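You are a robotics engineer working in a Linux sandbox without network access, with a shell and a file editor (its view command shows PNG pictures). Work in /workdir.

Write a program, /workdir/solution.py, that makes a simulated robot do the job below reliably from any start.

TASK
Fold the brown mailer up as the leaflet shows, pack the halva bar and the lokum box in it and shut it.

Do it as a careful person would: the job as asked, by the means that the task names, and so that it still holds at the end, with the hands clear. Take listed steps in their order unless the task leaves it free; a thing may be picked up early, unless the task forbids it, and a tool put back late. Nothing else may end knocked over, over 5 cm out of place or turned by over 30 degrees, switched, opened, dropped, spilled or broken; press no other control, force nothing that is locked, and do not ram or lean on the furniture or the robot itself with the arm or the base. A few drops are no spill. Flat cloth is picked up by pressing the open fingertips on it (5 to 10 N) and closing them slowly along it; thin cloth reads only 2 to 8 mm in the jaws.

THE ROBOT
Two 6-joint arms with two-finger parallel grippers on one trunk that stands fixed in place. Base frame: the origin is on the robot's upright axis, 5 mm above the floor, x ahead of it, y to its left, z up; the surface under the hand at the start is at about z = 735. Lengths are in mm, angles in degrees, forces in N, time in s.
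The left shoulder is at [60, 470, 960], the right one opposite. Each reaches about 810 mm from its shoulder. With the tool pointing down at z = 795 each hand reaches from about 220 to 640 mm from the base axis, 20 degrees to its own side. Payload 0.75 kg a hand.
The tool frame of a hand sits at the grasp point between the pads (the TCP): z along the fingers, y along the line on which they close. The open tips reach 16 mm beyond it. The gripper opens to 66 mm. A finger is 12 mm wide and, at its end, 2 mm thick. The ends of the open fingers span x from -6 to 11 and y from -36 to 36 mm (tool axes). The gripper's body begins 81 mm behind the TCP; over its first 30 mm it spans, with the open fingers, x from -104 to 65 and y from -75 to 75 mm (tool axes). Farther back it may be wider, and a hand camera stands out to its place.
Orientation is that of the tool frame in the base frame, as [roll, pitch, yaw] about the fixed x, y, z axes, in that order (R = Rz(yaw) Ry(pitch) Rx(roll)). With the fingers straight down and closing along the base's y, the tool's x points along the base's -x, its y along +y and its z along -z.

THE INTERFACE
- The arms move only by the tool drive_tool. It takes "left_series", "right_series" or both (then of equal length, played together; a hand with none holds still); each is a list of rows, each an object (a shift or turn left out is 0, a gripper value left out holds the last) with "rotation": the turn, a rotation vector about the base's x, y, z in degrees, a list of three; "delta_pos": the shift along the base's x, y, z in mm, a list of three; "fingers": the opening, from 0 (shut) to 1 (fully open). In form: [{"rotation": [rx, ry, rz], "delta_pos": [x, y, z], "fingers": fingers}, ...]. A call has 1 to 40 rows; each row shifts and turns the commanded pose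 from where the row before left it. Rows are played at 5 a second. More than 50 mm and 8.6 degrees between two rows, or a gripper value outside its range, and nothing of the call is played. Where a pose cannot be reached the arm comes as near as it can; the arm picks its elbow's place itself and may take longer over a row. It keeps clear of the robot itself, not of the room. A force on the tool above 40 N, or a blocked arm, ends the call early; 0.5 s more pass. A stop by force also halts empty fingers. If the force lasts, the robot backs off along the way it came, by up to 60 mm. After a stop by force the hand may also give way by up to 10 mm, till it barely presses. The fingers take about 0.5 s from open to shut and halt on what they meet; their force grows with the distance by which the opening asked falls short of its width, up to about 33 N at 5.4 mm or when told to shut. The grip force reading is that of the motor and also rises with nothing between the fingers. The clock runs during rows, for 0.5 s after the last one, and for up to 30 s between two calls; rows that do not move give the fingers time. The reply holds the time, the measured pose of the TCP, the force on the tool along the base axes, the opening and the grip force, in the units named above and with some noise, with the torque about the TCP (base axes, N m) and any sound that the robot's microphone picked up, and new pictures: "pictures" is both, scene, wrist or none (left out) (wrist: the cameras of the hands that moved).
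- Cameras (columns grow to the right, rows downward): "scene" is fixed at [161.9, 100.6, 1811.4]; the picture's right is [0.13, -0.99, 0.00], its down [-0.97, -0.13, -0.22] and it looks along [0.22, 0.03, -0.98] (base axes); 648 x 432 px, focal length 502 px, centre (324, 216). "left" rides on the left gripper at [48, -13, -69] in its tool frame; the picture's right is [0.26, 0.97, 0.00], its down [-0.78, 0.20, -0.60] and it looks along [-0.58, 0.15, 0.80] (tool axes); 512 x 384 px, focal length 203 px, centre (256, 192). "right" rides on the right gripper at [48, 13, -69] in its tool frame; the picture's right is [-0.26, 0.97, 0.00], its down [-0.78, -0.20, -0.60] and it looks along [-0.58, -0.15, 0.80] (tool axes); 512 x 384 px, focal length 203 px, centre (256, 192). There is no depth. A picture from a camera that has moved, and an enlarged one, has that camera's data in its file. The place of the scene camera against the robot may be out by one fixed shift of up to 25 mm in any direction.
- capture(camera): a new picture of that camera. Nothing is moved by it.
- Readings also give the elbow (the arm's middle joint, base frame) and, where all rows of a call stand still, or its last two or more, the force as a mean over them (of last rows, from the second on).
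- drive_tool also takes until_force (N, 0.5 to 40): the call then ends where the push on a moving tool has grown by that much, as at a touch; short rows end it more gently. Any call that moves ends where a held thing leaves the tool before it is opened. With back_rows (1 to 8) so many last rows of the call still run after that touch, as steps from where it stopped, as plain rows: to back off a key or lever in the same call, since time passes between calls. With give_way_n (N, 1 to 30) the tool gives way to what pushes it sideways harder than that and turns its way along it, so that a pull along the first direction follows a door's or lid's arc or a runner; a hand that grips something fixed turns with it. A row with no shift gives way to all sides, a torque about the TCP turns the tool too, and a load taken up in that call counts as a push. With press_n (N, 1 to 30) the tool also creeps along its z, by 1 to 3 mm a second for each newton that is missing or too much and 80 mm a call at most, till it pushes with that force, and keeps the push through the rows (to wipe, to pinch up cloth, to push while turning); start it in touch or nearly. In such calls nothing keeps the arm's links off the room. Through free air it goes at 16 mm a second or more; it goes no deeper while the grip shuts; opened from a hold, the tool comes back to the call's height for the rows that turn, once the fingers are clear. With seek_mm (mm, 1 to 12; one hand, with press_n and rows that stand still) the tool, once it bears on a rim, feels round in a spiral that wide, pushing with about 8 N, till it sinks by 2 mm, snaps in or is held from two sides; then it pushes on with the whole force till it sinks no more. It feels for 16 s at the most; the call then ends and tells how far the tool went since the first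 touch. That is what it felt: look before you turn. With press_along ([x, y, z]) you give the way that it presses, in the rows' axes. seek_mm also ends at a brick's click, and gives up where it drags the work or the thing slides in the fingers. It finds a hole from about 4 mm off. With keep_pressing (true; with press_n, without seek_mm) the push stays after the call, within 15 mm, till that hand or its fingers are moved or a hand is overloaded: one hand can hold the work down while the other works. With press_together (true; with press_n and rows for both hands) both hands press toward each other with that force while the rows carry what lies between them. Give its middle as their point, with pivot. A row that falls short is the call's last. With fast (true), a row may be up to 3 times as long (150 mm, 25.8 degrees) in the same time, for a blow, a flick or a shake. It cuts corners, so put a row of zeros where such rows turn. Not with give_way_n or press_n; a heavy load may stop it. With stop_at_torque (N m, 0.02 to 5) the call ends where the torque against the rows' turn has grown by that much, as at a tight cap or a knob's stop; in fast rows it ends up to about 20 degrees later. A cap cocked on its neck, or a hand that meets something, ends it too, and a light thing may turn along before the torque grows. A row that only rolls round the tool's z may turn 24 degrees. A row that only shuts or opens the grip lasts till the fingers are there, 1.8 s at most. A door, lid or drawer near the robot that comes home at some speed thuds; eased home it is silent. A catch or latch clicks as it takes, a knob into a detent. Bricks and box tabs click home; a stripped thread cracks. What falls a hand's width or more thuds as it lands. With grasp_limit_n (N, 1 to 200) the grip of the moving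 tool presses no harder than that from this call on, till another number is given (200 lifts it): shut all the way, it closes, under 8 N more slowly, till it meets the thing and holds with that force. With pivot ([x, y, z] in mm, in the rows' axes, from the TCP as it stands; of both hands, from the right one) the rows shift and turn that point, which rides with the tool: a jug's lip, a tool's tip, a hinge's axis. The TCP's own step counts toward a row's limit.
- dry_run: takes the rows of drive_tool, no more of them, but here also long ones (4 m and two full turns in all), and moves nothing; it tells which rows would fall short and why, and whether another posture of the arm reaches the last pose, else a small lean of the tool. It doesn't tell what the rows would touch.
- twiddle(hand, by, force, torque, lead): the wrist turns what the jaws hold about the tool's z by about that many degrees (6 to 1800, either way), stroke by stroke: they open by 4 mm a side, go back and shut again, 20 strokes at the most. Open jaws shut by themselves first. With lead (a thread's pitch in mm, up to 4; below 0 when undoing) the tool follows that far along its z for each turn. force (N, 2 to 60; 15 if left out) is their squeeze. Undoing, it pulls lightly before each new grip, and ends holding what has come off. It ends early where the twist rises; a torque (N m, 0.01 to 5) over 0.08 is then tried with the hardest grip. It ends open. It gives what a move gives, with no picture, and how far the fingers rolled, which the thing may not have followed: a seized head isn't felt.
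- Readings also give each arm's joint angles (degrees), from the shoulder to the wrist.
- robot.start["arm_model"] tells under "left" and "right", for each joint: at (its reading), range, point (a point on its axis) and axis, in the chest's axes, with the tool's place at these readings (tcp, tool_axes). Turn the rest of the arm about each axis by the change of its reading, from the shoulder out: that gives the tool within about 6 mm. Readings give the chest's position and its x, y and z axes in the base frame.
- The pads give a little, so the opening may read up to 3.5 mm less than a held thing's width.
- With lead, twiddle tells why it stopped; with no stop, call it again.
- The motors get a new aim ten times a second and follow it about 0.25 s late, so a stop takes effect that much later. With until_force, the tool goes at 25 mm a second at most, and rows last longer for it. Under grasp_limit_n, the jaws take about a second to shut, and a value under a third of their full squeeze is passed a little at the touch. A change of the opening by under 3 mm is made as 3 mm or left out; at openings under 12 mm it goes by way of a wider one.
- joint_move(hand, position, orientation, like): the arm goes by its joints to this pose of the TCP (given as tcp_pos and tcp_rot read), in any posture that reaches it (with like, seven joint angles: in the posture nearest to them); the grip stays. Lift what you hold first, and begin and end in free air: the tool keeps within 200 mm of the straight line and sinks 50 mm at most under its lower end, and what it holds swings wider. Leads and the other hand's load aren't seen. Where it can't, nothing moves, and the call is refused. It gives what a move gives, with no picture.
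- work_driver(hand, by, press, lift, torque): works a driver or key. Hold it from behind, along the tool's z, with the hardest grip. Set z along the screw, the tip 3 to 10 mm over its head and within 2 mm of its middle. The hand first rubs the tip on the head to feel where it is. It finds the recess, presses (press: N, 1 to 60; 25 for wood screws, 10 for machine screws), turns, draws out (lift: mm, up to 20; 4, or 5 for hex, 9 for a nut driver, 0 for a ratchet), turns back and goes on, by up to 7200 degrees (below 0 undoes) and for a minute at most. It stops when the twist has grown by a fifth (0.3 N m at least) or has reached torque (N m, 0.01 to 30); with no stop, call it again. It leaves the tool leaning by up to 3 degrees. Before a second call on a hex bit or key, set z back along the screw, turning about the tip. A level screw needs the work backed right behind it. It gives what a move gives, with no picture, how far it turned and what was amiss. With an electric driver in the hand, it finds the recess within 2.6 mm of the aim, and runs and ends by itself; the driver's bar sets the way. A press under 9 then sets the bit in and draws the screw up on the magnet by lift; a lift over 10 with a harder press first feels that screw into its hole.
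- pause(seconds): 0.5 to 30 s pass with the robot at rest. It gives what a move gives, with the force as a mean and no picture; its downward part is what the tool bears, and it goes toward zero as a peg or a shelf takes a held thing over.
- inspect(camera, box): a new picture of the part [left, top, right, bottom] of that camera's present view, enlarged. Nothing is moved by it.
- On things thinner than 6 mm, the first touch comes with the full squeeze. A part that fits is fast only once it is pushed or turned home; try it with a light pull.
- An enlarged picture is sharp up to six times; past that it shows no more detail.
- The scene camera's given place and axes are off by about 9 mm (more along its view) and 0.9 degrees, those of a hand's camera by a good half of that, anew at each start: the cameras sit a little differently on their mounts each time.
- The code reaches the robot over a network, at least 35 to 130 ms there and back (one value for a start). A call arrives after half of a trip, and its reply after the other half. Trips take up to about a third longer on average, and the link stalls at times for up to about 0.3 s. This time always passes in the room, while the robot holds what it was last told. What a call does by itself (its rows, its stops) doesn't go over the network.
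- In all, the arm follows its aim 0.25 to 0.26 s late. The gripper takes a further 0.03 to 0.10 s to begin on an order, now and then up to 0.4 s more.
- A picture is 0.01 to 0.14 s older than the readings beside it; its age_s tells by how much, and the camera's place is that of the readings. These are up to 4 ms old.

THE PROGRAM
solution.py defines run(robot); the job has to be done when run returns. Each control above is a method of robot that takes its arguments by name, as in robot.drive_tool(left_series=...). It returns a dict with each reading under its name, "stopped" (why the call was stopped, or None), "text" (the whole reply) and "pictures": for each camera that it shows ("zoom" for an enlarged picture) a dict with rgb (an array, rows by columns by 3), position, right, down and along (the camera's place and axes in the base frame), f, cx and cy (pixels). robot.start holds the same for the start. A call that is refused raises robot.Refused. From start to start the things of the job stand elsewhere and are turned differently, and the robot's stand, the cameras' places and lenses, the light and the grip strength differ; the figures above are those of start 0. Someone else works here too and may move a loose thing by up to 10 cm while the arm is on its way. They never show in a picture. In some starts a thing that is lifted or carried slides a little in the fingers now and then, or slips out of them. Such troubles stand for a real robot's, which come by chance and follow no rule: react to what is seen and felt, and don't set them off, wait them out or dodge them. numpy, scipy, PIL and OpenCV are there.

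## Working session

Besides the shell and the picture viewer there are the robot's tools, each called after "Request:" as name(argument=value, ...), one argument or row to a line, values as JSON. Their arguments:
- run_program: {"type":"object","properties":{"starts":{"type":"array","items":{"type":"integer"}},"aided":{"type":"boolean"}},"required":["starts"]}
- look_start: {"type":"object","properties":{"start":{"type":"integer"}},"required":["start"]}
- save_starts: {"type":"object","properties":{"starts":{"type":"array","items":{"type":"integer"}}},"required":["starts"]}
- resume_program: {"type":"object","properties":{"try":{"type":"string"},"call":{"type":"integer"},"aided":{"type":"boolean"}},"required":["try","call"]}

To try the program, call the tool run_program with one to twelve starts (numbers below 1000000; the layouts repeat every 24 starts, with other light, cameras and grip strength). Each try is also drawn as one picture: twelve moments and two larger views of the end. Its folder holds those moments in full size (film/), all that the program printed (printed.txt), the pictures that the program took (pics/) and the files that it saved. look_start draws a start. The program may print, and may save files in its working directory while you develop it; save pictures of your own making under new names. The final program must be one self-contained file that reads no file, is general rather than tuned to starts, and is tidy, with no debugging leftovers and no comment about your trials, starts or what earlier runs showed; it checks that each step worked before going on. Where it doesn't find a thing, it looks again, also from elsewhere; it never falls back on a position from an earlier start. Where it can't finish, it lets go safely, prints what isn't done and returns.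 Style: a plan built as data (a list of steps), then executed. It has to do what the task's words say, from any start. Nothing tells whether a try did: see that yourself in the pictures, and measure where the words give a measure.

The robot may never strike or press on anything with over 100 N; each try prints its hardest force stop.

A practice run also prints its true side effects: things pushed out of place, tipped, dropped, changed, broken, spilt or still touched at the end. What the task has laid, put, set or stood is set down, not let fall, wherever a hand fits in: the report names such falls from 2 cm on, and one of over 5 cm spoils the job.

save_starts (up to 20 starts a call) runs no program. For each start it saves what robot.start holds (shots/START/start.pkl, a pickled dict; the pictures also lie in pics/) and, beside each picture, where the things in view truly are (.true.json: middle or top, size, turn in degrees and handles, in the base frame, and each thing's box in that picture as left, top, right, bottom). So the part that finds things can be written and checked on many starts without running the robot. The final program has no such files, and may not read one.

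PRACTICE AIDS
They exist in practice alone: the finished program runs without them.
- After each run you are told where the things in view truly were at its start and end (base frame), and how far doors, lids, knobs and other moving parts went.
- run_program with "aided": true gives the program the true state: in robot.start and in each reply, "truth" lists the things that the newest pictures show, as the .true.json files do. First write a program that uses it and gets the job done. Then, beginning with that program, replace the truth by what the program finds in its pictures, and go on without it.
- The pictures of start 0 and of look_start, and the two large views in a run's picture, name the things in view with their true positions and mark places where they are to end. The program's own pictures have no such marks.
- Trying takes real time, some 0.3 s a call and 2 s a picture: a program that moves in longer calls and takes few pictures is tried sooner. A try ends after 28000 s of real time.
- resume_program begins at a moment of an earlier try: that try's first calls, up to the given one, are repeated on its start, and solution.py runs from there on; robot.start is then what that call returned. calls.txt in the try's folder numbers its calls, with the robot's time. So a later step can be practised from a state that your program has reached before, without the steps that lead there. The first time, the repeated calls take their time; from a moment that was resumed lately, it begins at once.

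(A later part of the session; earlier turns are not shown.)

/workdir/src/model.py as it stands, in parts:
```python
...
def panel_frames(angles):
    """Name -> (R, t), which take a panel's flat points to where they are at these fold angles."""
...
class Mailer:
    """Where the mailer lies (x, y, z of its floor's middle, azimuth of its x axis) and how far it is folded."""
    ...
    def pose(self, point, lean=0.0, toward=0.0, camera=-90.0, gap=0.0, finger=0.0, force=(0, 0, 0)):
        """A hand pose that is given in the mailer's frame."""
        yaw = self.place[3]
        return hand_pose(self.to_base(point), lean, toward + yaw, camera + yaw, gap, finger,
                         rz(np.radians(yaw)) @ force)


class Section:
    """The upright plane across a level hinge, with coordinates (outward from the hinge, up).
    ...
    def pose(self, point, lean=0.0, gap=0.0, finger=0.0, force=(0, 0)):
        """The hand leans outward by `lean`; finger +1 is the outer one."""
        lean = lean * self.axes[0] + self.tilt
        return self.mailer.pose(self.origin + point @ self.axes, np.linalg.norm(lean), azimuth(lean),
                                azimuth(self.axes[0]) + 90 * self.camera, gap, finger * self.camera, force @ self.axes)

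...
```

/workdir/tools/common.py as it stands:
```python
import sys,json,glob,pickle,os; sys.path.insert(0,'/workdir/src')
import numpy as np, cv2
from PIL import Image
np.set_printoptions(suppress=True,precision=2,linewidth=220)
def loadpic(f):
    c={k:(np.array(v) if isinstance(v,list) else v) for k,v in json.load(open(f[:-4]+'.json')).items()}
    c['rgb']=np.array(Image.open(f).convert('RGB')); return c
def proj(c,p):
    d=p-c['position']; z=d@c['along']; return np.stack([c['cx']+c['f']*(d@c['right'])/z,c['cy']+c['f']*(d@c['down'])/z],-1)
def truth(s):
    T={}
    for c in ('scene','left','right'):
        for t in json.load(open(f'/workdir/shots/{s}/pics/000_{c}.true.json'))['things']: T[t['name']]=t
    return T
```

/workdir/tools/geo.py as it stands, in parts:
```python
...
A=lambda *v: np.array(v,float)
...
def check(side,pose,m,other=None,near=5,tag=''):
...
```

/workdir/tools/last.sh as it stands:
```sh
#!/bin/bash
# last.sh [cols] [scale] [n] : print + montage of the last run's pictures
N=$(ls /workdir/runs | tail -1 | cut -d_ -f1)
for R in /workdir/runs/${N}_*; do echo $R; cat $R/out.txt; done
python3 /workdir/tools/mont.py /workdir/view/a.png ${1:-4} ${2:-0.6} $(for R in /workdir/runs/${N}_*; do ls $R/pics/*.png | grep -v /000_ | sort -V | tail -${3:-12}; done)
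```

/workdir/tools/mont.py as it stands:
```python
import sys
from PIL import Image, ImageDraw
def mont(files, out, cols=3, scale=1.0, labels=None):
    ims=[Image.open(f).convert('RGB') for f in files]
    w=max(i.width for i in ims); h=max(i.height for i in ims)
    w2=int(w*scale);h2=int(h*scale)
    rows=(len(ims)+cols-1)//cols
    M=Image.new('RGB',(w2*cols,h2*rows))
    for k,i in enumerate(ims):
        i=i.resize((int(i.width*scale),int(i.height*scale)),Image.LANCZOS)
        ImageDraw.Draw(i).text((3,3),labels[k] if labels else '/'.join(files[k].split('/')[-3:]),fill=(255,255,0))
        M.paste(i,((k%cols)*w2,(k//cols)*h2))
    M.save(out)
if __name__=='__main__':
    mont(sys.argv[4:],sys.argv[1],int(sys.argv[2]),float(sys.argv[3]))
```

Request:
resume_program(
  try="041_start22",
  call=97,
  aided=true,
)

```text
start 22: the program ran to its end; ended at 302 s after 59 calls; force stops 0; side effects: none; picture: runs/044_start22/film.png
truly, at the start (base frame, mm): brown mailer middle [330.0, -123.0, 743.0], turned -112.0 degrees; halva bar middle [325.0, 365.0, 750.0], turned 23.0 degrees; brown mailer inside top [333.0, -125.0, 744.0], turned -112.0 degrees; lokum box middle [337.0, -503.0, 751.0], turned -94.0 degrees; brown mailer left outer wall middle [378.0, -4.0, 743.0], turned to -0.0 degrees (shut 90.0, open 0.0); brown mailer left wall top middle [391.0, 28.0, 743.0], turned to 0.0 degrees (shut 90.0, open 0.0); brown mailer left front ear middle [294.0, 22.0, 743.0], turned to -0.0 degrees (shut 90.0, open 0.0); brown mailer left inner wall middle [404.0, 59.0, 743.0], turned to 0.0 degrees (shut 90.0, open 0.0); brown mailer right lid wing middle [453.0, -292.0, 743.0], turned to 0.0 degrees (shut 90.0, open 0.0); brown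 mailer right back ear middle [365.0, -269.0, 743.0], turned to 0.0 degrees (shut 90.0, open 0.0); brown mailer left back ear middle [457.0, -44.0, 743.0], turned to 0.0 degrees (shut 90.0, open 0.0); brown mailer right outer wall middle [281.0, -242.0, 743.0], turned to -0.0 degrees (shut 90.0, open 0.0); brown mailer right wall top middle [268.0, -274.0, 743.0], turned to 0.0 degrees (shut 90.0, open 0.0); brown mailer lid middle [494.0, -190.0, 743.0], turned to -0.0 degrees (shut 90.0, open 0.0); brown mailer front wall middle [247.0, -89.0, 743.0], turned to 0.0 degrees (shut 90.0, open 0.0); brown mailer back wall middle [413.0, -157.0, 743.0], turned to -0.0 degrees (shut 90.0, open 0.0)
truly, at the end (base frame, mm): brown mailer middle [358.0, 1.0, 743.0], turned -90.0 degrees; halva bar middle [325.0, 365.0, 750.0], turned 23.0 degrees; brown mailer inside top [362.0, 1.0, 744.0], turned -90.0 degrees; lokum box middle [337.0, -503.0, 751.0], turned -94.0 degrees; brown mailer right inner wall middle [357.0, -196.0, 743.0], turned to -0.0 degrees (shut 90.0, open 0.0); brown mailer left inner wall middle [358.0, 197.0, 744.0], turned to 0.1 degrees (shut 90.0, open 0.0); brown mailer right wall top middle [357.0, -162.0, 743.0], turned to 0.0 degrees (shut 90.0, open 0.0); brown mailer left wall top middle [358.0, 163.0, 743.0], turned to 0.0 degrees (shut 90.0, open 0.0); brown mailer right front ear middle [291.0, -120.0, 771.0], turned to -1.0 degrees (shut 90.0, open 0.0); brown mailer left front ear middle [291.0, 122.0, 771.0], turned to -1.0 degrees (shut 90.0, open 0.0); brown mailer left lid wing middle [461.0, 110.0, 853.0], turned to 0.7 degrees (shut 90.0, open 0.0); brown mailer right lid wing middle [461.0, -109.0, 853.0], turned to 1.3 degrees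 (shut 90.0, open 0.0); brown mailer right outer wall middle [357.0, -128.0, 743.0], turned to -0.0 degrees (shut 90.0, open 0.0); brown mailer left outer wall middle [358.0, 130.0, 743.0], turned to 0.5 degrees (shut 90.0, open 0.0); brown mailer right back ear middle [429.0, -121.0, 769.0], turned to -2.6 degrees (shut 90.0, open 0.0); brown mailer left back ear middle [429.0, 122.0, 769.0], turned to -2.6 degrees (shut 90.0, open 0.0)
truly, parts that move: brown mailer left outer wall turns from 90 (shut) to 0 (open) degrees: -0 at the start, -0 to 1.1 on the way, 0.5 at the end; brown mailer left wall top turns from 90 (shut) to 0 (open) degrees: 0 at the start, 0 to 0 on the way, 0 at the end; brown mailer left front ear turns from 90 (shut) to 0 (open) degrees: -0 at the start, -7 to -0 on the way, -1 at the end; brown mailer left inner wall turns from 90 (shut) to 0 (open) degrees: 0 at the start, 0 to 0.1 on the way, 0.1 at the end; brown mailer right lid wing turns from 90 (shut) to 0 (open) degrees: 0 at the start, 0 to 1.4 on the way, 1.3 at the end; brown mailer right back ear turns from 90 (shut) to 0 (open) degrees: 0 at the start, -10.7 to 1.3 on the way, -2.6 at the end; brown mailer left back ear turns from 90 (shut) to 0 (open) degrees: 0 at the start, -10.7 to 0.5 on the way, -2.6 at the end; brown mailer right outer wall turns from 90 (shut) to 0 (open) degrees: -0 at the start, -1.5 to 1 on the way, -0 at the end
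```

```bash
cd /workdir && tools/last.sh 3 0.6 6
```

```text
/workdir/runs/044_start22
== 3 lift (call 98, 200.6 s)
104   TRUE top [ 356.  -65.  743. -156.]  front=32 flap=56
pinch [2.4 1.8] [56.4 -0.8] 54.0 14.4 51.7 13.8 [-2.3 -7.6 20. ]
108   TRUE  [ 356.  -64.  743. -156.]  front=32 flap=26
== 4 front (call 109, 226.1 s)
110   TRUE  [ 356.  -64.  743. -156.]  front=32 flap=26
     grip l [ 36.5 -91.2  26. ] e [1.5 1.8 1.3] [ 0.2 -0.5] F [-0.5 -4.6  5. ] w 2.7
      l [ 35.9 -23.   28.5] e [0.9 3.9 1.5] [ 0.5 -1.2] F [ 5.7 -9.8  9.2] w 2.3
115   TRUE folded [ 348.  141.  743. -174.]  front=136 flap=26 LfEa=-2 LbEa=0 RfEa=-2
      l [ 35.6 -21.8  22.8] e [ 0.6 -2.5  9.1] [-0.6  0.3] F [  5.7 -13.   26.8] w 17.6
117   TRUE pressed [ 349.  138.  743. -175.]  front=141 flap=26 LfEa=-7 LbEa=0 RfEa=-7
120   TRUE regrip [ 347.  137.  744. -176.] tilt1 front=129 back=1 flap=26 LfEa=-1 LbEa=0 RfEa=-1
      l [ 36.4 -61.1  39.5] e [ 1.4  0.7 -0.4] [-0.1  0. ] F [  5.5 -11.2   2.3] w 2.0
122   TRUE carried [ 352.  -29.  754. -171.] tilt4 front=82 back=2 lid=1 flap=26 LfEa=-1 LbEa=0 RfEa=-1 RbEa=1 RWi=1 ROu=1
== 5 back (call 122, 248.4 s)
123   TRUE  [ 352.  -29.  754. -171.] tilt4 front=82 back=2 lid=1 flap=26 LfEa=-1 LbEa=0 RfEa=-1 RbEa=1 RWi=1 ROu=1
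     grip r [ 37.6 251.7  15.2] e [ 2.6 -1.7  0.4] [-0.8  0. ] F [5.5 0.8 4.6] w 2.0
128   TRUE (30, 2) [ 355.  -23.  767. -171.] tilt12 front=99 back=3 lid=3 flap=8 LfEa=-1 LbEa=0 LWi=1 RfEa=-1 RbEa=1 RWi=1 ROu=-2
130   TRUE (60, 4) [ 351.  -27.  748. -170.] tilt4 front=83 back=58 lid=11 flap=-24 LfEa=-1 LbEa=0 LWi=1 RfEa=-1 RbEa=1 RWi=1
132   TRUE (98, 4.2) [ 347.  -31.  750. -171.] tilt2 front=84 back=100 lid=7 flap=-27 LfEa=-1 LbEa=0 LWi=1 RfEa=-1 RbEa=1 RWi=1
134   TRUE (50, 0) [ 349.  -29.  748. -171.] tilt4 front=82 back=51 lid=2 flap=-13 LfEa=-1 LbEa=0 LWi=1 LOu=1 RfEa=-1 RbEa=1 RWi=1
137   TRUE free [ 348.  -29.  747. -171.] tilt4 front=82 back=44 lid=2 flap=-2 LfEa=-1 LbEa=0 LWi=1 LOu=1 RfEa=-1 RbEa=1 RWi=1
== 6 over (call 137, 268.9 s)
138   TRUE  [ 348.  -29.  747. -171.] tilt4 front=82 back=44 lid=2 flap=-2 LfEa=-1 LbEa=0 LWi=1 LOu=1 RfEa=-1 RbEa=1 RWi=1
140   TRUE under [ 353.  -23.  747. -172.] tilt4 front=84 back=69 flap=-74 LfEa=-1 LbEa=0 LWi=1 LOu=1 RfEa=-1 RbEa=1 RWi=1 ROu=1
      r [34.9 64.7 82.2] e [-0.1 -4.9  6.9] [-0.2  0.9] F [ 0.2  2.2 -2.2] w 0.0
142   TRUE 85 [ 349.  -33.  751. -172.] tilt6 front=84 back=93 lid=4 flap=-48 LfEa=-1 LbEa=0 LWi=1 LOu=1 RfEa=-1 RbEa=1 RWi=1 ROu=1
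      r [34.9 31.5 67.9] e [-0.1 -1.9  3.7] [0.2 0.6] F [4.1 6.7 3.9] w 0.0
144   TRUE 115 [ 343.  -24.  750. -171.] tilt3 front=66 back=109 lid=2 flap=-40 LfEa=-1 LbEa=0 LWi=1 LOu=1 RfEa=-1 RbEa=1 RWi=1 ROu=1
      r [37.  10.1 44.4] e [ 2.  -3.9  1.4] [-0.1  0.6] F [4.2 6.2 7.6] w 0.0
146   TRUE 140 [ 342.  -22.  745. -171.] tilt3 front=36 back=136 lid=2 flap=-40 LfEa=-1 LbEa=-1 LWi=1 LOu=1 RfEa=-1 RbEa=-1 RWi=1
      r [31.8 -3.  36.8] e [-3.2 -3.5 15.9] [0.7 1.4] F [ 9.6 13.3 25.8] w 0.0
148   TRUE 164 [ 345.  -14.  743. -171.]  front=37 back=143 lid=2 flap=-40 LfEa=-1 LbEa=-11 LWi=1 LOu=1 RfEa=-1 RbEa=-11 RWi=1
150   TRUE free [ 350.  -30.  749. -172.] tilt6 front=83 back=70 lid=2 flap=-39 LfEa=-1 LbEa=-11 LWi=1 LOu=1 RfEa=-1 RbEa=-3 RWi=1
== 7 carry (call 151, 287.8 s)
156   TRUE  [358.   1. 743. -90.]  front=83 back=70 lid=2 flap=-39 LfEa=-1 LbEa=-3 LWi=1 LOu=0 RfEa=-1 RbEa=-3 RWi=1
end 156 301.6
```

View /workdir/view/a.png

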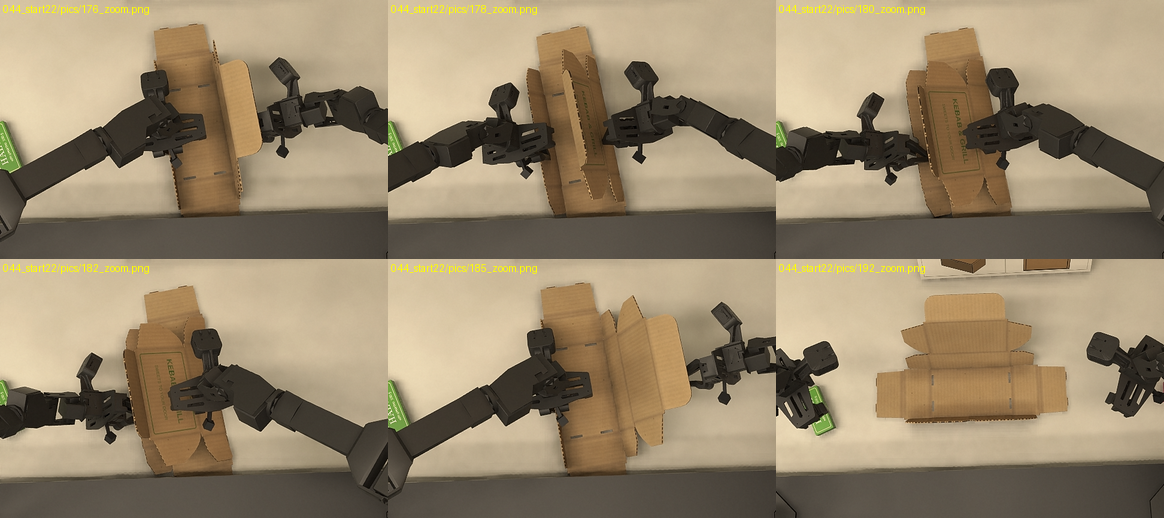

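```bash
cd /workdir
cat > /tmp/g2.py <<'EOF'
import sys; sys.path.insert(0,'/workdir/tools')
from geo import *
m=Mailer((355,0,742,-90),{'front':74,'back':70,'lid':5,'right inner':27,'left inner':27})
H=m.pose((-52,-15,1.5),0,0,90,66); check('left',H,m,tag='hold')
def ear(name,a,e):
    m.angles[name]=a; R,t=panel_frames(m.angles)[name]
    p=R@A(95+42,e*(59+38),-8)+t
    return m.pose(p,*((45,-25*a/140) if e>0 else (35,10)),45)
for name,e in (('right back ear',1),('right front ear',-1)):
    for a in (0,30,60,100,140): check('right',ear(name,a,e),m,H,tag=f'{name} {a}',near=10)
    m.angles[name]=75
m.angles.update({'right back ear':90,'right front ear':90,'left outer':90,'left top':90,'left inner':90,'left back ear':90,'left front ear':90})
H=m.pose((-42,-5,1.5),15,180,90,0); check('left',H,m,tag='hold')
S=Section(m,'right outer',1,-5)
for p,l,g,an in (((135,6),48,0,(0,0,27)),((40,62),48,15,(50,5,35)),((-21,70),45,32,(90,30,50)),((-38,50),3,40,(90,55,60)),((-10,15),0,12,(90,90,90))):
    m.angles.update(zip(('right outer','right top','right inner'),an)); check('right',S.pose(A(*p),l,g,-1),m,H,tag=str(p),near=10)
EOF
python3 /tmp/g2.py
```

```text
hold l q [56, 45, 80, 0, -55, 56]  str501 minX209 f+/floor 0; f-/floor 0
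right back ear 0 r q [26, 37, 105, -107, -42, 12]  str416 minX326 f+/right back ear -5; f-/right back ear -3
right back ear 30 r q [29, 32, 112, -98, -36, 4]  str385 minX292 f+/right back ear -2; f-/right back ear -1
right back ear 60 r q [33, 29, 117, -88, -31, -4]  str365 minX264 f+/right back ear 2; f-/right back ear 1
right back ear 100 r q [40, 28, 118, -74, -23, -14]  str361 minX239 f+/right back ear 3; f-/right back ear 3
right back ear 140 r q [45, 31, 114, -62, -16, -24]  str378 minX236 f+/right back ear 3; f-/right back ear 3
right front ear 0 r q [42, 22, 128, -107, -31, 21]  str319 minX183 f+/right front ear -2; f-/right front ear -5
right front ear 30 r q [40, 23, 124, -113, -33, 26]  str336 minX204 f+/right front ear 4; f-/right front ear -2
right front ear 60 r q [39, 25, 119, -117, -34, 31]  str357 minX222 f+/right front ear 4; f-/right front ear 2
right front ear 100 r q [42, 27, 113, -121, -35, 38]  str383 minX232 f+/right front ear 3; f-/right front ear 2
right front ear 140 r q [45, 29, 110, -121, -33, 42]  str395 minX223 f+/right front ear 2; f-/right front ear 2
hold l q [52, 41, 90, -165, -38, 42]  str470 minX219 f+/floor -0; f-/floor -0; f-/left top 3; f-/left inner 3
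(135, 6) r q [15, 33, 131, -90, -46, -68]  str305 minX219 
(40, 62) r q [30, 26, 125, -90, -40, -49]  str332 minX219 f+/right outer 9; f+/right top 4; f+/right inner 4; f-/right outer 9; f-/right top 8; f-/right inner -4
(-21, 70) r q [39, 28, 117, -95, -34, -35]  str367 minX219 f+/right front ear 5; f+/right outer 0; f+/right top 9; f-/right inner -0
(-38, 50) r q [53, 35, 87, -178, -55, 52] LIMIT str477 minX219 f+/right front ear 4; f+/right outer 0; f+/right top 1; f+/right inner 7; f-/right inner -1; rail/OTHER rail 14
(-10, 15) r q [53, 39, 89, 0, -52, 53]  str473 minX219 f+/right front ear 4; f+/right back ear 6; f+/right outer 0; f+/right top 0; f+/right inner 8; f-/right front ear 5; f-/right back ear 6; f-/right outer 8; f-/right top 2; f-/right inner 1; rail/OTHER rail 14
```

```bash
cd /workdir; ls -la; wc -l src/* exp/* tools/*
```

```text
total 92
drwxr-xr-x 10 agent agent  4096 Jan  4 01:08 .
drwxr-xr-x 22 root  root   4096 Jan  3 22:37 ..
drwxr-xr-x  2 agent agent  4096 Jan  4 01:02 exp
drwxr-xr-x  2 agent agent  4096 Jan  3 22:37 pics
drwxr-xr-x 50 agent agent  4096 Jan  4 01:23 runs
drwxr-xr-x 26 agent agent  4096 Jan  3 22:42 shots
-rw-r--r--  1 agent agent 48246 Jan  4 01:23 solution.py
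drwxr-xr-x  2 agent agent  4096 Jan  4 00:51 src
drwxr-xr-x  3 agent agent  4096 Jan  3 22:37 start0
drwxr-xr-x  2 agent agent  4096 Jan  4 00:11 tools
drwxr-xr-x  2 agent agent  4096 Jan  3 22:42 view
   186 src/arms.py
    98 src/job.py
    94 src/kin.py
   108 src/model.py
    12 src/plan.py
   282 src/see.py
    83 exp/dev.py
    51 exp/e1.py
    16 exp/e2.py
    22 exp/e3.py
    67 exp/hooks.py
    48 exp/kin_old.py
    70 exp/x.py
    28 exp/x_front.py
    51 exp/x_old25.py
    79 exp/x_old35.py
    21 exp/x_pinch.py
    58 exp/xa.py
    65 exp/y.py
    16 tools/an1.py
    24 tools/an2.py
    32 tools/an3.py
    14 tools/build.py
    58 tools/cal1.py
    24 tools/cal2.py
    13 tools/cal3.py
    42 tools/cal4.py
    12 tools/col.py
    14 tools/common.py
    21 tools/fric.py
    45 tools/geo.py
     5 tools/last.sh
    15 tools/mont.py
    17 tools/rect.py
    21 tools/sag.py
     8 tools/sag2.py
    19 tools/sag3.py
     8 tools/sag4.py
    20 tools/stiff.py
    27 tools/stiff2.py
    24 tools/stiff3.py
    16 tools/stiff4.py
    13 tools/top.py
  1947 total
```

```bash
cd /workdir; cat src/kin.py src/model.py src/arms.py
```

```text
"""Fold the brown mailer as the leaflet shows, pack the halva bar and the lokum box in it and shut it."""

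import cv2
import numpy as np
from scipy.ndimage import map_coordinates
from scipy.optimize import least_squares
from scipy.spatial.transform import Rotation

# ---------------------------------------------------------------- geometry and kinematics

SIDE = {'left': -1.0, 'right': 1.0}
OTHER = {'left': 'right', 'right': 'left'}
UP = np.array([0.0, 0.0, 1.0])
UPPER_ARM, FOREARM, HAND = np.array([60.0, 0.0, 300.0]), 300.0, 200.0
TIP = np.array([3.0, 0.0, 16.0])
OPEN = 66.0
STIFFNESS = 1000 * np.array([82.0, 250.0, 240.0, 45.0, 80.0, 20.0])  # N mm per radian


def ry(a):
    c, s = np.cos(a), np.sin(a)
    return np.array([[c, 0, s], [0, 1, 0], [-s, 0, c]])


def rz(a):
    c, s = np.cos(a), np.sin(a)
    return np.array([[c, -s, 0], [s, c, 0], [0, 0, 1]])


def turn(vector):
    return cv2.Rodrigues(np.asarray(vector, float))[0]


def heading(degrees):
    return np.array([np.cos(np.radians(degrees)), np.sin(np.radians(degrees)), 0.0])


def azimuth(vector):
    return np.degrees(np.arctan2(vector[1], vector[0]))


def wrap(degrees, about=0.0, period=360.0):
    return (degrees - about + period / 2) % period - period / 2 + about


def shoulder(side):
    return np.array([60.0, -470.0 * SIDE[side], 960.0])


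def forward(side, q):
    """TCP and tool axes at the six joint angles q (radians)."""
    s = SIDE[side]
    upper = rz(s * q[0]) @ ry(q[1])
    fore = upper @ ry(q[2])
    R = fore @ rz(s * q[3]) @ ry(q[4]) @ rz(s * q[5])
    return shoulder(side) + upper @ UPPER_ARM + fore[:, 2] * FOREARM + R[:, 2] * HAND, R


def inverse(side, tcp, R, like):
    """Joint angles for a tool pose, in the wrist posture nearest to `like`."""
    s, upper, crook = SIDE[side], np.linalg.norm(UPPER_ARM), np.arctan2(UPPER_ARM[0], UPPER_ARM[2])
    w = tcp - R[:, 2] * HAND - shoulder(side)
    swing = np.arctan2(w[1], w[0])
    bend = np.arccos(np.clip((w @ w - upper ** 2 - FOREARM ** 2) / (2 * upper * FOREARM), -1, 1))
    lean = (np.arctan2(np.hypot(w[0], w[1]), w[2])
            - np.arctan2(FOREARM * np.sin(bend), upper + FOREARM * np.cos(bend)))
    M = (rz(swing) @ ry(lean + bend)).T @ R
    a, b, c = np.arctan2(M[1, 2], M[0, 2]), np.arccos(np.clip(M[2, 2], -1, 1)), np.arctan2(M[2, 1], -M[2, 0])
    q = np.array([s * swing, lean - crook, bend + crook, s * a, b, s * c])
    flipped = np.r_[q[:3], q[3] - np.pi * np.sign(q[3]), -b, q[5] - np.pi * np.sign(q[5])]
    return min(q, flipped, key=lambda angles: np.abs(angles - like).sum())


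def joint_loads(side, q, point, force):
    """The joint torques (N mm) with which the hand exerts this force at this point."""
    s = SIDE[side]
    upper = rz(s * q[0]) @ ry(q[1])
    fore = upper @ ry(q[2])
    hand = fore @ rz(s * q[3]) @ ry(q[4])
    elbow = shoulder(side) + upper @ UPPER_ARM
    axes = np.array([s * UP, upper[:, 1], upper[:, 1], s * fore[:, 2], hand[:, 1], s * hand[:, 2]])
    pivots = np.array([shoulder(side)] * 2 + [elbow] + [elbow + fore[:, 2] * FOREARM] * 3)
    return (axes * np.cross(point - pivots, force)).sum(1)


def sag(q):
    """How far the arm's own weight takes the joints past their commands."""
    return np.radians([0.0, 0.6 + 0.9 * np.sin(q[1]), 0.45, 0.0, 0.0, 0.0])


def stretch(side, pose):
    """How far the wrist is from the shoulder; the arm is straight at 606."""
    tcp, R = tool_frame(pose)
    return np.linalg.norm(tcp - R[:, 2] * HAND - shoulder(side))

# ---------------------------------------------------------------- the mailer
# Mailer frame: origin in the middle of the floor panel, x to the right, y toward the lid, z up.

CARD = 3.0


def mailer_panels():
    """Name -> (parent, point on the hinge, direction away from the parent, outline), all lying flat."""
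    def both(half):
        return half + [(-x, y) for x, y in reversed(half)]

    corner = [(60 + 22 * np.cos(a), 267.5 + 22 * np.sin(a)) for a in np.radians([0, 22.5, 45, 67.5, 90])]
    panels = {
        'floor': (None, (0, 0), (0, 1), both([(98.2, -59), (98.2, 59)])),
        'front': ('floor', (0, -59), (0, -1), both([(11, -120), (95, -120), (95, -59)])
                  + [(-8, -112), (0, -109), (8, -112)]),
        'back': ('floor', (0, 59), (0, 1), both([(95, 59), (95, 120)])),
        'lid': ('back', (0, 120), (0, 1), both([(87, 120), (87, 234.5)])),
        'flap': ('lid', (0, 234.5), (0, 1), both([(82, 234.5)] + corner)),
    }
    ear = [(95, 62.3), (146, 62.3), (149.5, 66), (149.5, 102), (126, 116.3), (95, 118.3)]
    wing = [(87, 122.5), (95, 124), (107, 129.5), (119, 141), (130, 155), (139, 171), (139, 209.5), (87, 228)]
    for side, s in SIDE.items():
        for name, parent, hinge, outline in (
                ('front ear', 'front', 95, [(x, -y) for x, y in reversed(ear)]),
                ('back ear', 'back', 95, ear),
                ('wing', 'lid', 87, wing),
                ('outer', 'floor', 98.2, [(98.2, -60.4), (159.2, -60.4), (159.2, 60.4), (98.2, 60.4)]),
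                ('top', side + ' outer', 159.2, [(159.2, -60.4), (166.2, -56), (166.2, 56), (159.2, 60.4)]),
                ('inner', side + ' top', 166.2, [(166.2, -56), (224, -53), (224, 53), (166.2, 56)])):
            panels[f'{side} {name}'] = (parent, (s * hinge, 0), (s, 0), [(s * x, y) for x, y in outline][::int(s)])
    return panels


PANELS = mailer_panels()


def panel_frames(angles):
    """Name -> (R, t), which take a panel's flat points to where they are at these fold angles."""
    frames = {}
    for name, (parent, point, away, _) in PANELS.items():
        R, t = frames.get(parent, (np.eye(3), np.zeros(3)))
        point = np.array([*point, 0.0])
        fold = turn(np.radians(angles.get(name, 0.0)) * np.array([away[1], -away[0], 0.0]))
        frames[name] = R @ fold, t + R @ (point - fold @ point)
    return frames


class Mailer:
    """Where the mailer lies (x, y, z of its floor's middle, azimuth of its x axis) and how far it is folded."""

    def __init__(self, place, angles=None):
        self.place = np.array(place, float)
        self.angles = dict(angles or {})

    def __getitem__(self, name):
        return self.angles.get(name, 0.0)

    def to_base(self, points):
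        return np.asarray(points, float) @ rz(np.radians(self.place[3])).T + self.place[:3]

    def from_base(self, points):
        return (np.asarray(points, float) - self.place[:3]) @ rz(np.radians(self.place[3]))

    def frames(self):
        """Rotations and shifts of all panels, from lying flat to the base frame."""
        R, t = map(np.array, zip(*panel_frames(self.angles).values()))
        return rz(np.radians(self.place[3])) @ R, self.to_base(t)

    def pose(self, point, lean=0.0, toward=0.0, camera=-90.0, gap=0.0, finger=0.0, force=(0, 0, 0)):
        """A hand pose that is given in the mailer's frame."""
        yaw = self.place[3]
        return hand_pose(self.to_base(point), lean, toward + yaw, camera + yaw, gap, finger,
                         rz(np.radians(yaw)) @ force)


class Section:
    """The upright plane across a level hinge, with coordinates (outward from the hinge, up).

    `camera` (+1 or -1) puts the hand's camera to the left or right of the outward direction. The plane lies
    `along` the hinge from its middle, and the hand leans that way by `tilt`.
    """

    def __init__(self, mailer, name, camera, along=0.0, tilt=0.0):
        _, point, away, _ = PANELS[name]
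        self.mailer, self.camera = mailer, camera
        self.axes = np.array([[*away, 0.0], UP])
        hinge = np.abs(np.cross(*self.axes))
        self.origin, self.tilt = np.array([*point, 0.0]) + along * hinge, tilt * hinge

    def pose(self, point, lean=0.0, gap=0.0, finger=0.0, force=(0, 0)):
        """The hand leans outward by `lean`; finger +1 is the outer one."""
        lean = lean * self.axes[0] + self.tilt
        return self.mailer.pose(self.origin + point @ self.axes, np.linalg.norm(lean), azimuth(lean),
                                azimuth(self.axes[0]) + 90 * self.camera, gap, finger * self.camera, force @ self.axes)

    def of(self, point):
        return (self.mailer.from_base(point) - self.origin) @ self.axes.T


def polar(radius, degrees):
    return radius * heading(degrees)[:2]


def crease(length, degrees):
    """The moment (N mm) that it takes to fold a fresh crease of this length that far."""
    return 0.036 * length * (0.35 * degrees + 0.65 * np.clip(degrees, -18, 18))


# ---------------------------------------------------------------- the arms

class Trouble(Exception):
    """A step did not go as planned."""


def hand_pose(point, lean=0.0, toward=0.0, camera=180.0, gap=0.0, finger=0.0, force=(0, 0, 0)):
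    """A fingertip at `point`, the hand leaning from upright toward an azimuth, its camera on another.

    `finger` picks the tip that is meant: +1 or -1 along the tool's y, 0 for the middle between the two.
    `force` is what that tip is to exert; the soft joints are commanded that much farther.
    """
    return np.r_[point, lean * heading(toward)[:2], camera, gap, finger, force]


def shifted(pose, by=(0, 0, 0), gap=None, force=(0, 0, 0)):
    return np.r_[pose[:3] + by, pose[3:6], pose[6] if gap is None else gap, pose[7], force]


def leaning(lean):
    return turn(np.radians([-lean[1], lean[0], 0.0]))


def tool_frame(pose):
    R = leaning(pose[3:5]) @ rz(np.radians(pose[5])) @ np.diag([1.0, -1.0, -1.0])
    return pose[:3] - R @ (TIP + [0, pose[7] * pose[6] / 2, 0]), R


def shift_and_turn(before, after):
    return after[0] - before[0], np.degrees(Rotation.from_matrix(after[1] @ before[1].T).as_rotvec())


def within_roll(side, pose):
    """The same pose with its camera azimuth counted inside the wrist's range."""
    pose = pose.copy()
    pose[5] = wrap(pose[5], azimuth(pose[:3] - shoulder(side)) + 180)
    return pose


def between(starts, paths, step):
    """Evenly spaced poses along the hands' paths, which pass their corners together, and the first leg's rows."""
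    poses, counts = {side: [within_roll(side, starts[side])] for side in paths}, []
    for k in range(max(map(len, paths.values()))):
        goals = {side: within_roll(side, path[min(k, len(path) - 1)]) for side, path in paths.items()}
        legs = [goals[side] - poses[side][-1] for side in paths]
        counts.append(1 + int(max(max(np.linalg.norm(leg[:3]) / step, np.linalg.norm(leg[3:6]) / 6.5,
                                      abs(leg[6]) / 23, np.linalg.norm(leg[8:]) / 4) for leg in legs)))
        for side in paths:
            poses[side] += list(np.linspace(poses[side][-1], goals[side], counts[-1] + 1)[1:])
    for row in poses.values():
        if step > 12:
            row[-1:-1] = [row[-2] + k * (row[-1] - row[-2]) for k in (0.5, 0.78, 0.93)]
    return poses, counts[0]


class Arms:
    """Moves the hands to true poses; the joints' zero errors are allowed for once they are known."""

    def __init__(self, robot):
        self.robot = robot
        self.reading = robot.start
        self.zero = {side: np.zeros(6) for side in SIDE}
        self.aim = {side: self.where(side) for side in SIDE}
        self.command = {side: self.joints(side) for side in SIDE}
        self.lag = {side: np.zeros(6) for side in SIDE}
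        self.sense = {side: np.zeros(6) for side in SIDE}
        self.clamped = {}

    def joints(self, side, reading=None):
        return np.radians(np.delete((reading or self.reading)[side + '_joint angles'], 2))

    def read(self, side, reading=None):
        reading = reading or self.reading
        return (np.array(reading[side + '_tcp_pos']),
                Rotation.from_euler('xyz', reading[side + '_tcp_rot'], degrees=True).as_matrix())

    def tool(self, side, reading=None):
        """The true TCP and tool axes."""
        q, (tcp, R) = self.joints(side, reading), self.read(side, reading)
        (p0, R0), (p1, R1) = forward(side, q), forward(side, q + self.zero[side])
        return tcp + p1 - p0, R1 @ R0.T @ R

    def where(self, side, finger=0.0):
        tcp, R = self.tool(side)
        gap = self.reading[side + '_width']
        lean = np.degrees(np.arccos(np.clip(-R[2, 2], -1, 1))) * heading(azimuth(-R[:, 2]))[:2]
        tip = tcp + R @ (TIP + [0, finger * gap / 2, 0])
        return within_roll(side, np.r_[tip, lean, azimuth(leaning(lean).T @ R[:, 0]), gap, finger, 0, 0, 0])

    def tip(self, side):
        return self.where(side, self.aim[side][7])[:3]

    def force(self, side):
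        return np.array(self.reading[side + '_ft_force'])

    def commands(self, side, poses):
        """The joint commands that bring the hand to these poses, against their forces and the joints' friction."""
        q, found = inverse(side, *tool_frame(poses[0]), like=self.joints(side)), []
        for pose in poses:
            before, q = q, inverse(side, *tool_frame(pose), like=q)
            self.sense[side] = np.clip(self.sense[side] + np.degrees(q - before) / 0.25, -1, 1)
            found.append(q - self.zero[side] - sag(q) + self.lag[side] * self.sense[side]
                         + joint_loads(side, q, pose[:3], pose[8:]) / STIFFNESS)
        return np.array(found)

    def measure_lag(self):
        """Rock all joints to and fro to learn how far friction keeps each behind its command."""
        swing, reached = np.radians(2.5), {side: [] for side in SIDE}
        for way in (-1, 1, -1, 1):
            rows = {}
            for side in SIDE:
                goal = self.command[side] + way * swing
                shift, rotation = shift_and_turn(forward(side, self.command[side]), forward(side, goal))
                rows[side] = [(shift / 5, rotation / 5, 1)] * 5
                self.command[side], self.sense[side] = goal, np.full(6, way)
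            self.play(rows)
            for side in SIDE:
                reached[side].append(self.joints(side))
        for side in SIDE:
            self.lag[side] = np.clip(0.48 * (swing - np.abs(np.diff(reached[side], axis=0)).mean(0)), 0, 0.02)

    def move(self, paths, step=35.0, start='free', **options):
        """Lead the hands through their poses.

        'free' starts from where an unloaded hand is. 'onward' goes on from the last command, whatever the hand
        bears. 'firm' starts from where the hand is and keeps up the push that it has there.
        """
        paths = {side: np.atleast_2d(path) for side, path in paths.items()}
        starts = {side: self.aim[side] if start == 'onward'
                  else shifted(self.where(side, path[0][7]), gap=self.aim[side][6]) for side, path in paths.items()}
        poses, first_leg = between(starts, paths, step)
        rows = {}
        for side in paths:
            commands = self.commands(side, poses[side])
            if start != 'free':
                fading = np.clip(1 - np.arange(len(commands)) / first_leg, 0, 1)[:, None]
                commands += (self.command[side] - commands[0]) * (1 if start == 'firm' else fading)
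            frames = [forward(side, q) for q in commands]
            rows[side] = [(*shift_and_turn(before, after), self.clamped.get(side, pose[6]) / OPEN)
                          for before, after, pose in zip(frames, frames[1:], poses[side][1:])]
            self.aim[side], self.command[side] = poses[side][-1], commands[-1]
        self.play(rows, **options)

    def play(self, rows, **options):
        series = {side: [] for side in rows}
        for together in zip(*rows.values()):
            parts = 1 + int(max(max(np.linalg.norm(row[0]) / 49, np.linalg.norm(row[1]) / 8.5) for row in together))
            for side, (shift, rotation, fingers) in zip(rows, together):
                series[side] += parts * [{'delta_pos': (shift / parts).tolist(),
                                          'rotation': (rotation / parts).tolist(),
                                          'fingers': float(np.clip(fingers, 0, 1))}]
        for first in range(0, max(map(len, series.values())), 40):
            self.reading = self.robot.drive_tool(
                **{side + '_series': series[side][first:first + 40] for side in rows}, **options)
            if self.reading['stopped'] or 'out of reach' in self.reading['text']:
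                for side in rows:
                    self.aim[side], self.command[side] = self.where(side, self.aim[side][7]), self.joints(side)
                raise Trouble(self.reading['stopped'] or 'an arm could not reach its pose')

    def settle(self, paths, within=2.5, **options):
        """Move through free air, stopping just short of the end to take out what the joints have left over."""
        ends, early = {}, {}
        for side, (*path, end) in paths.items():
            back = within_roll(side, path[-1]) - within_roll(side, end)
            ends[side], early[side] = end, [*path, end + back * min(1, 14 / np.linalg.norm(back[:3]))]
        self.move(early, **options)
        for _ in range(3):
            self.move(ends, step=6)
            ends = {side: end for side, end in ends.items() if np.linalg.norm(self.tip(side) - end[:3]) > within}
            if not ends:
                break

    def clamp(self, side, force, opening=0.0):
        """Close the jaws toward an opening with this force and keep them so; tells the gap that is left."""
        self.clamped[side] = opening
        self.play({side: [(np.zeros(3), np.zeros(3), opening / OPEN)] * 3}, grasp_limit_n=force)
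        return self.reading[side + '_width']

    def release(self, side, gap):
        self.clamped.pop(side, None)
        self.play({side: [(np.zeros(3), np.zeros(3), gap / OPEN)] * 2})
        tcp, R = tool_frame(self.aim[side])
        self.aim[side] = np.r_[tcp + R @ (TIP + [0, self.aim[side][7] * gap / 2, 0]), self.aim[side][3:6], gap,
                               self.aim[side][7:]]
```

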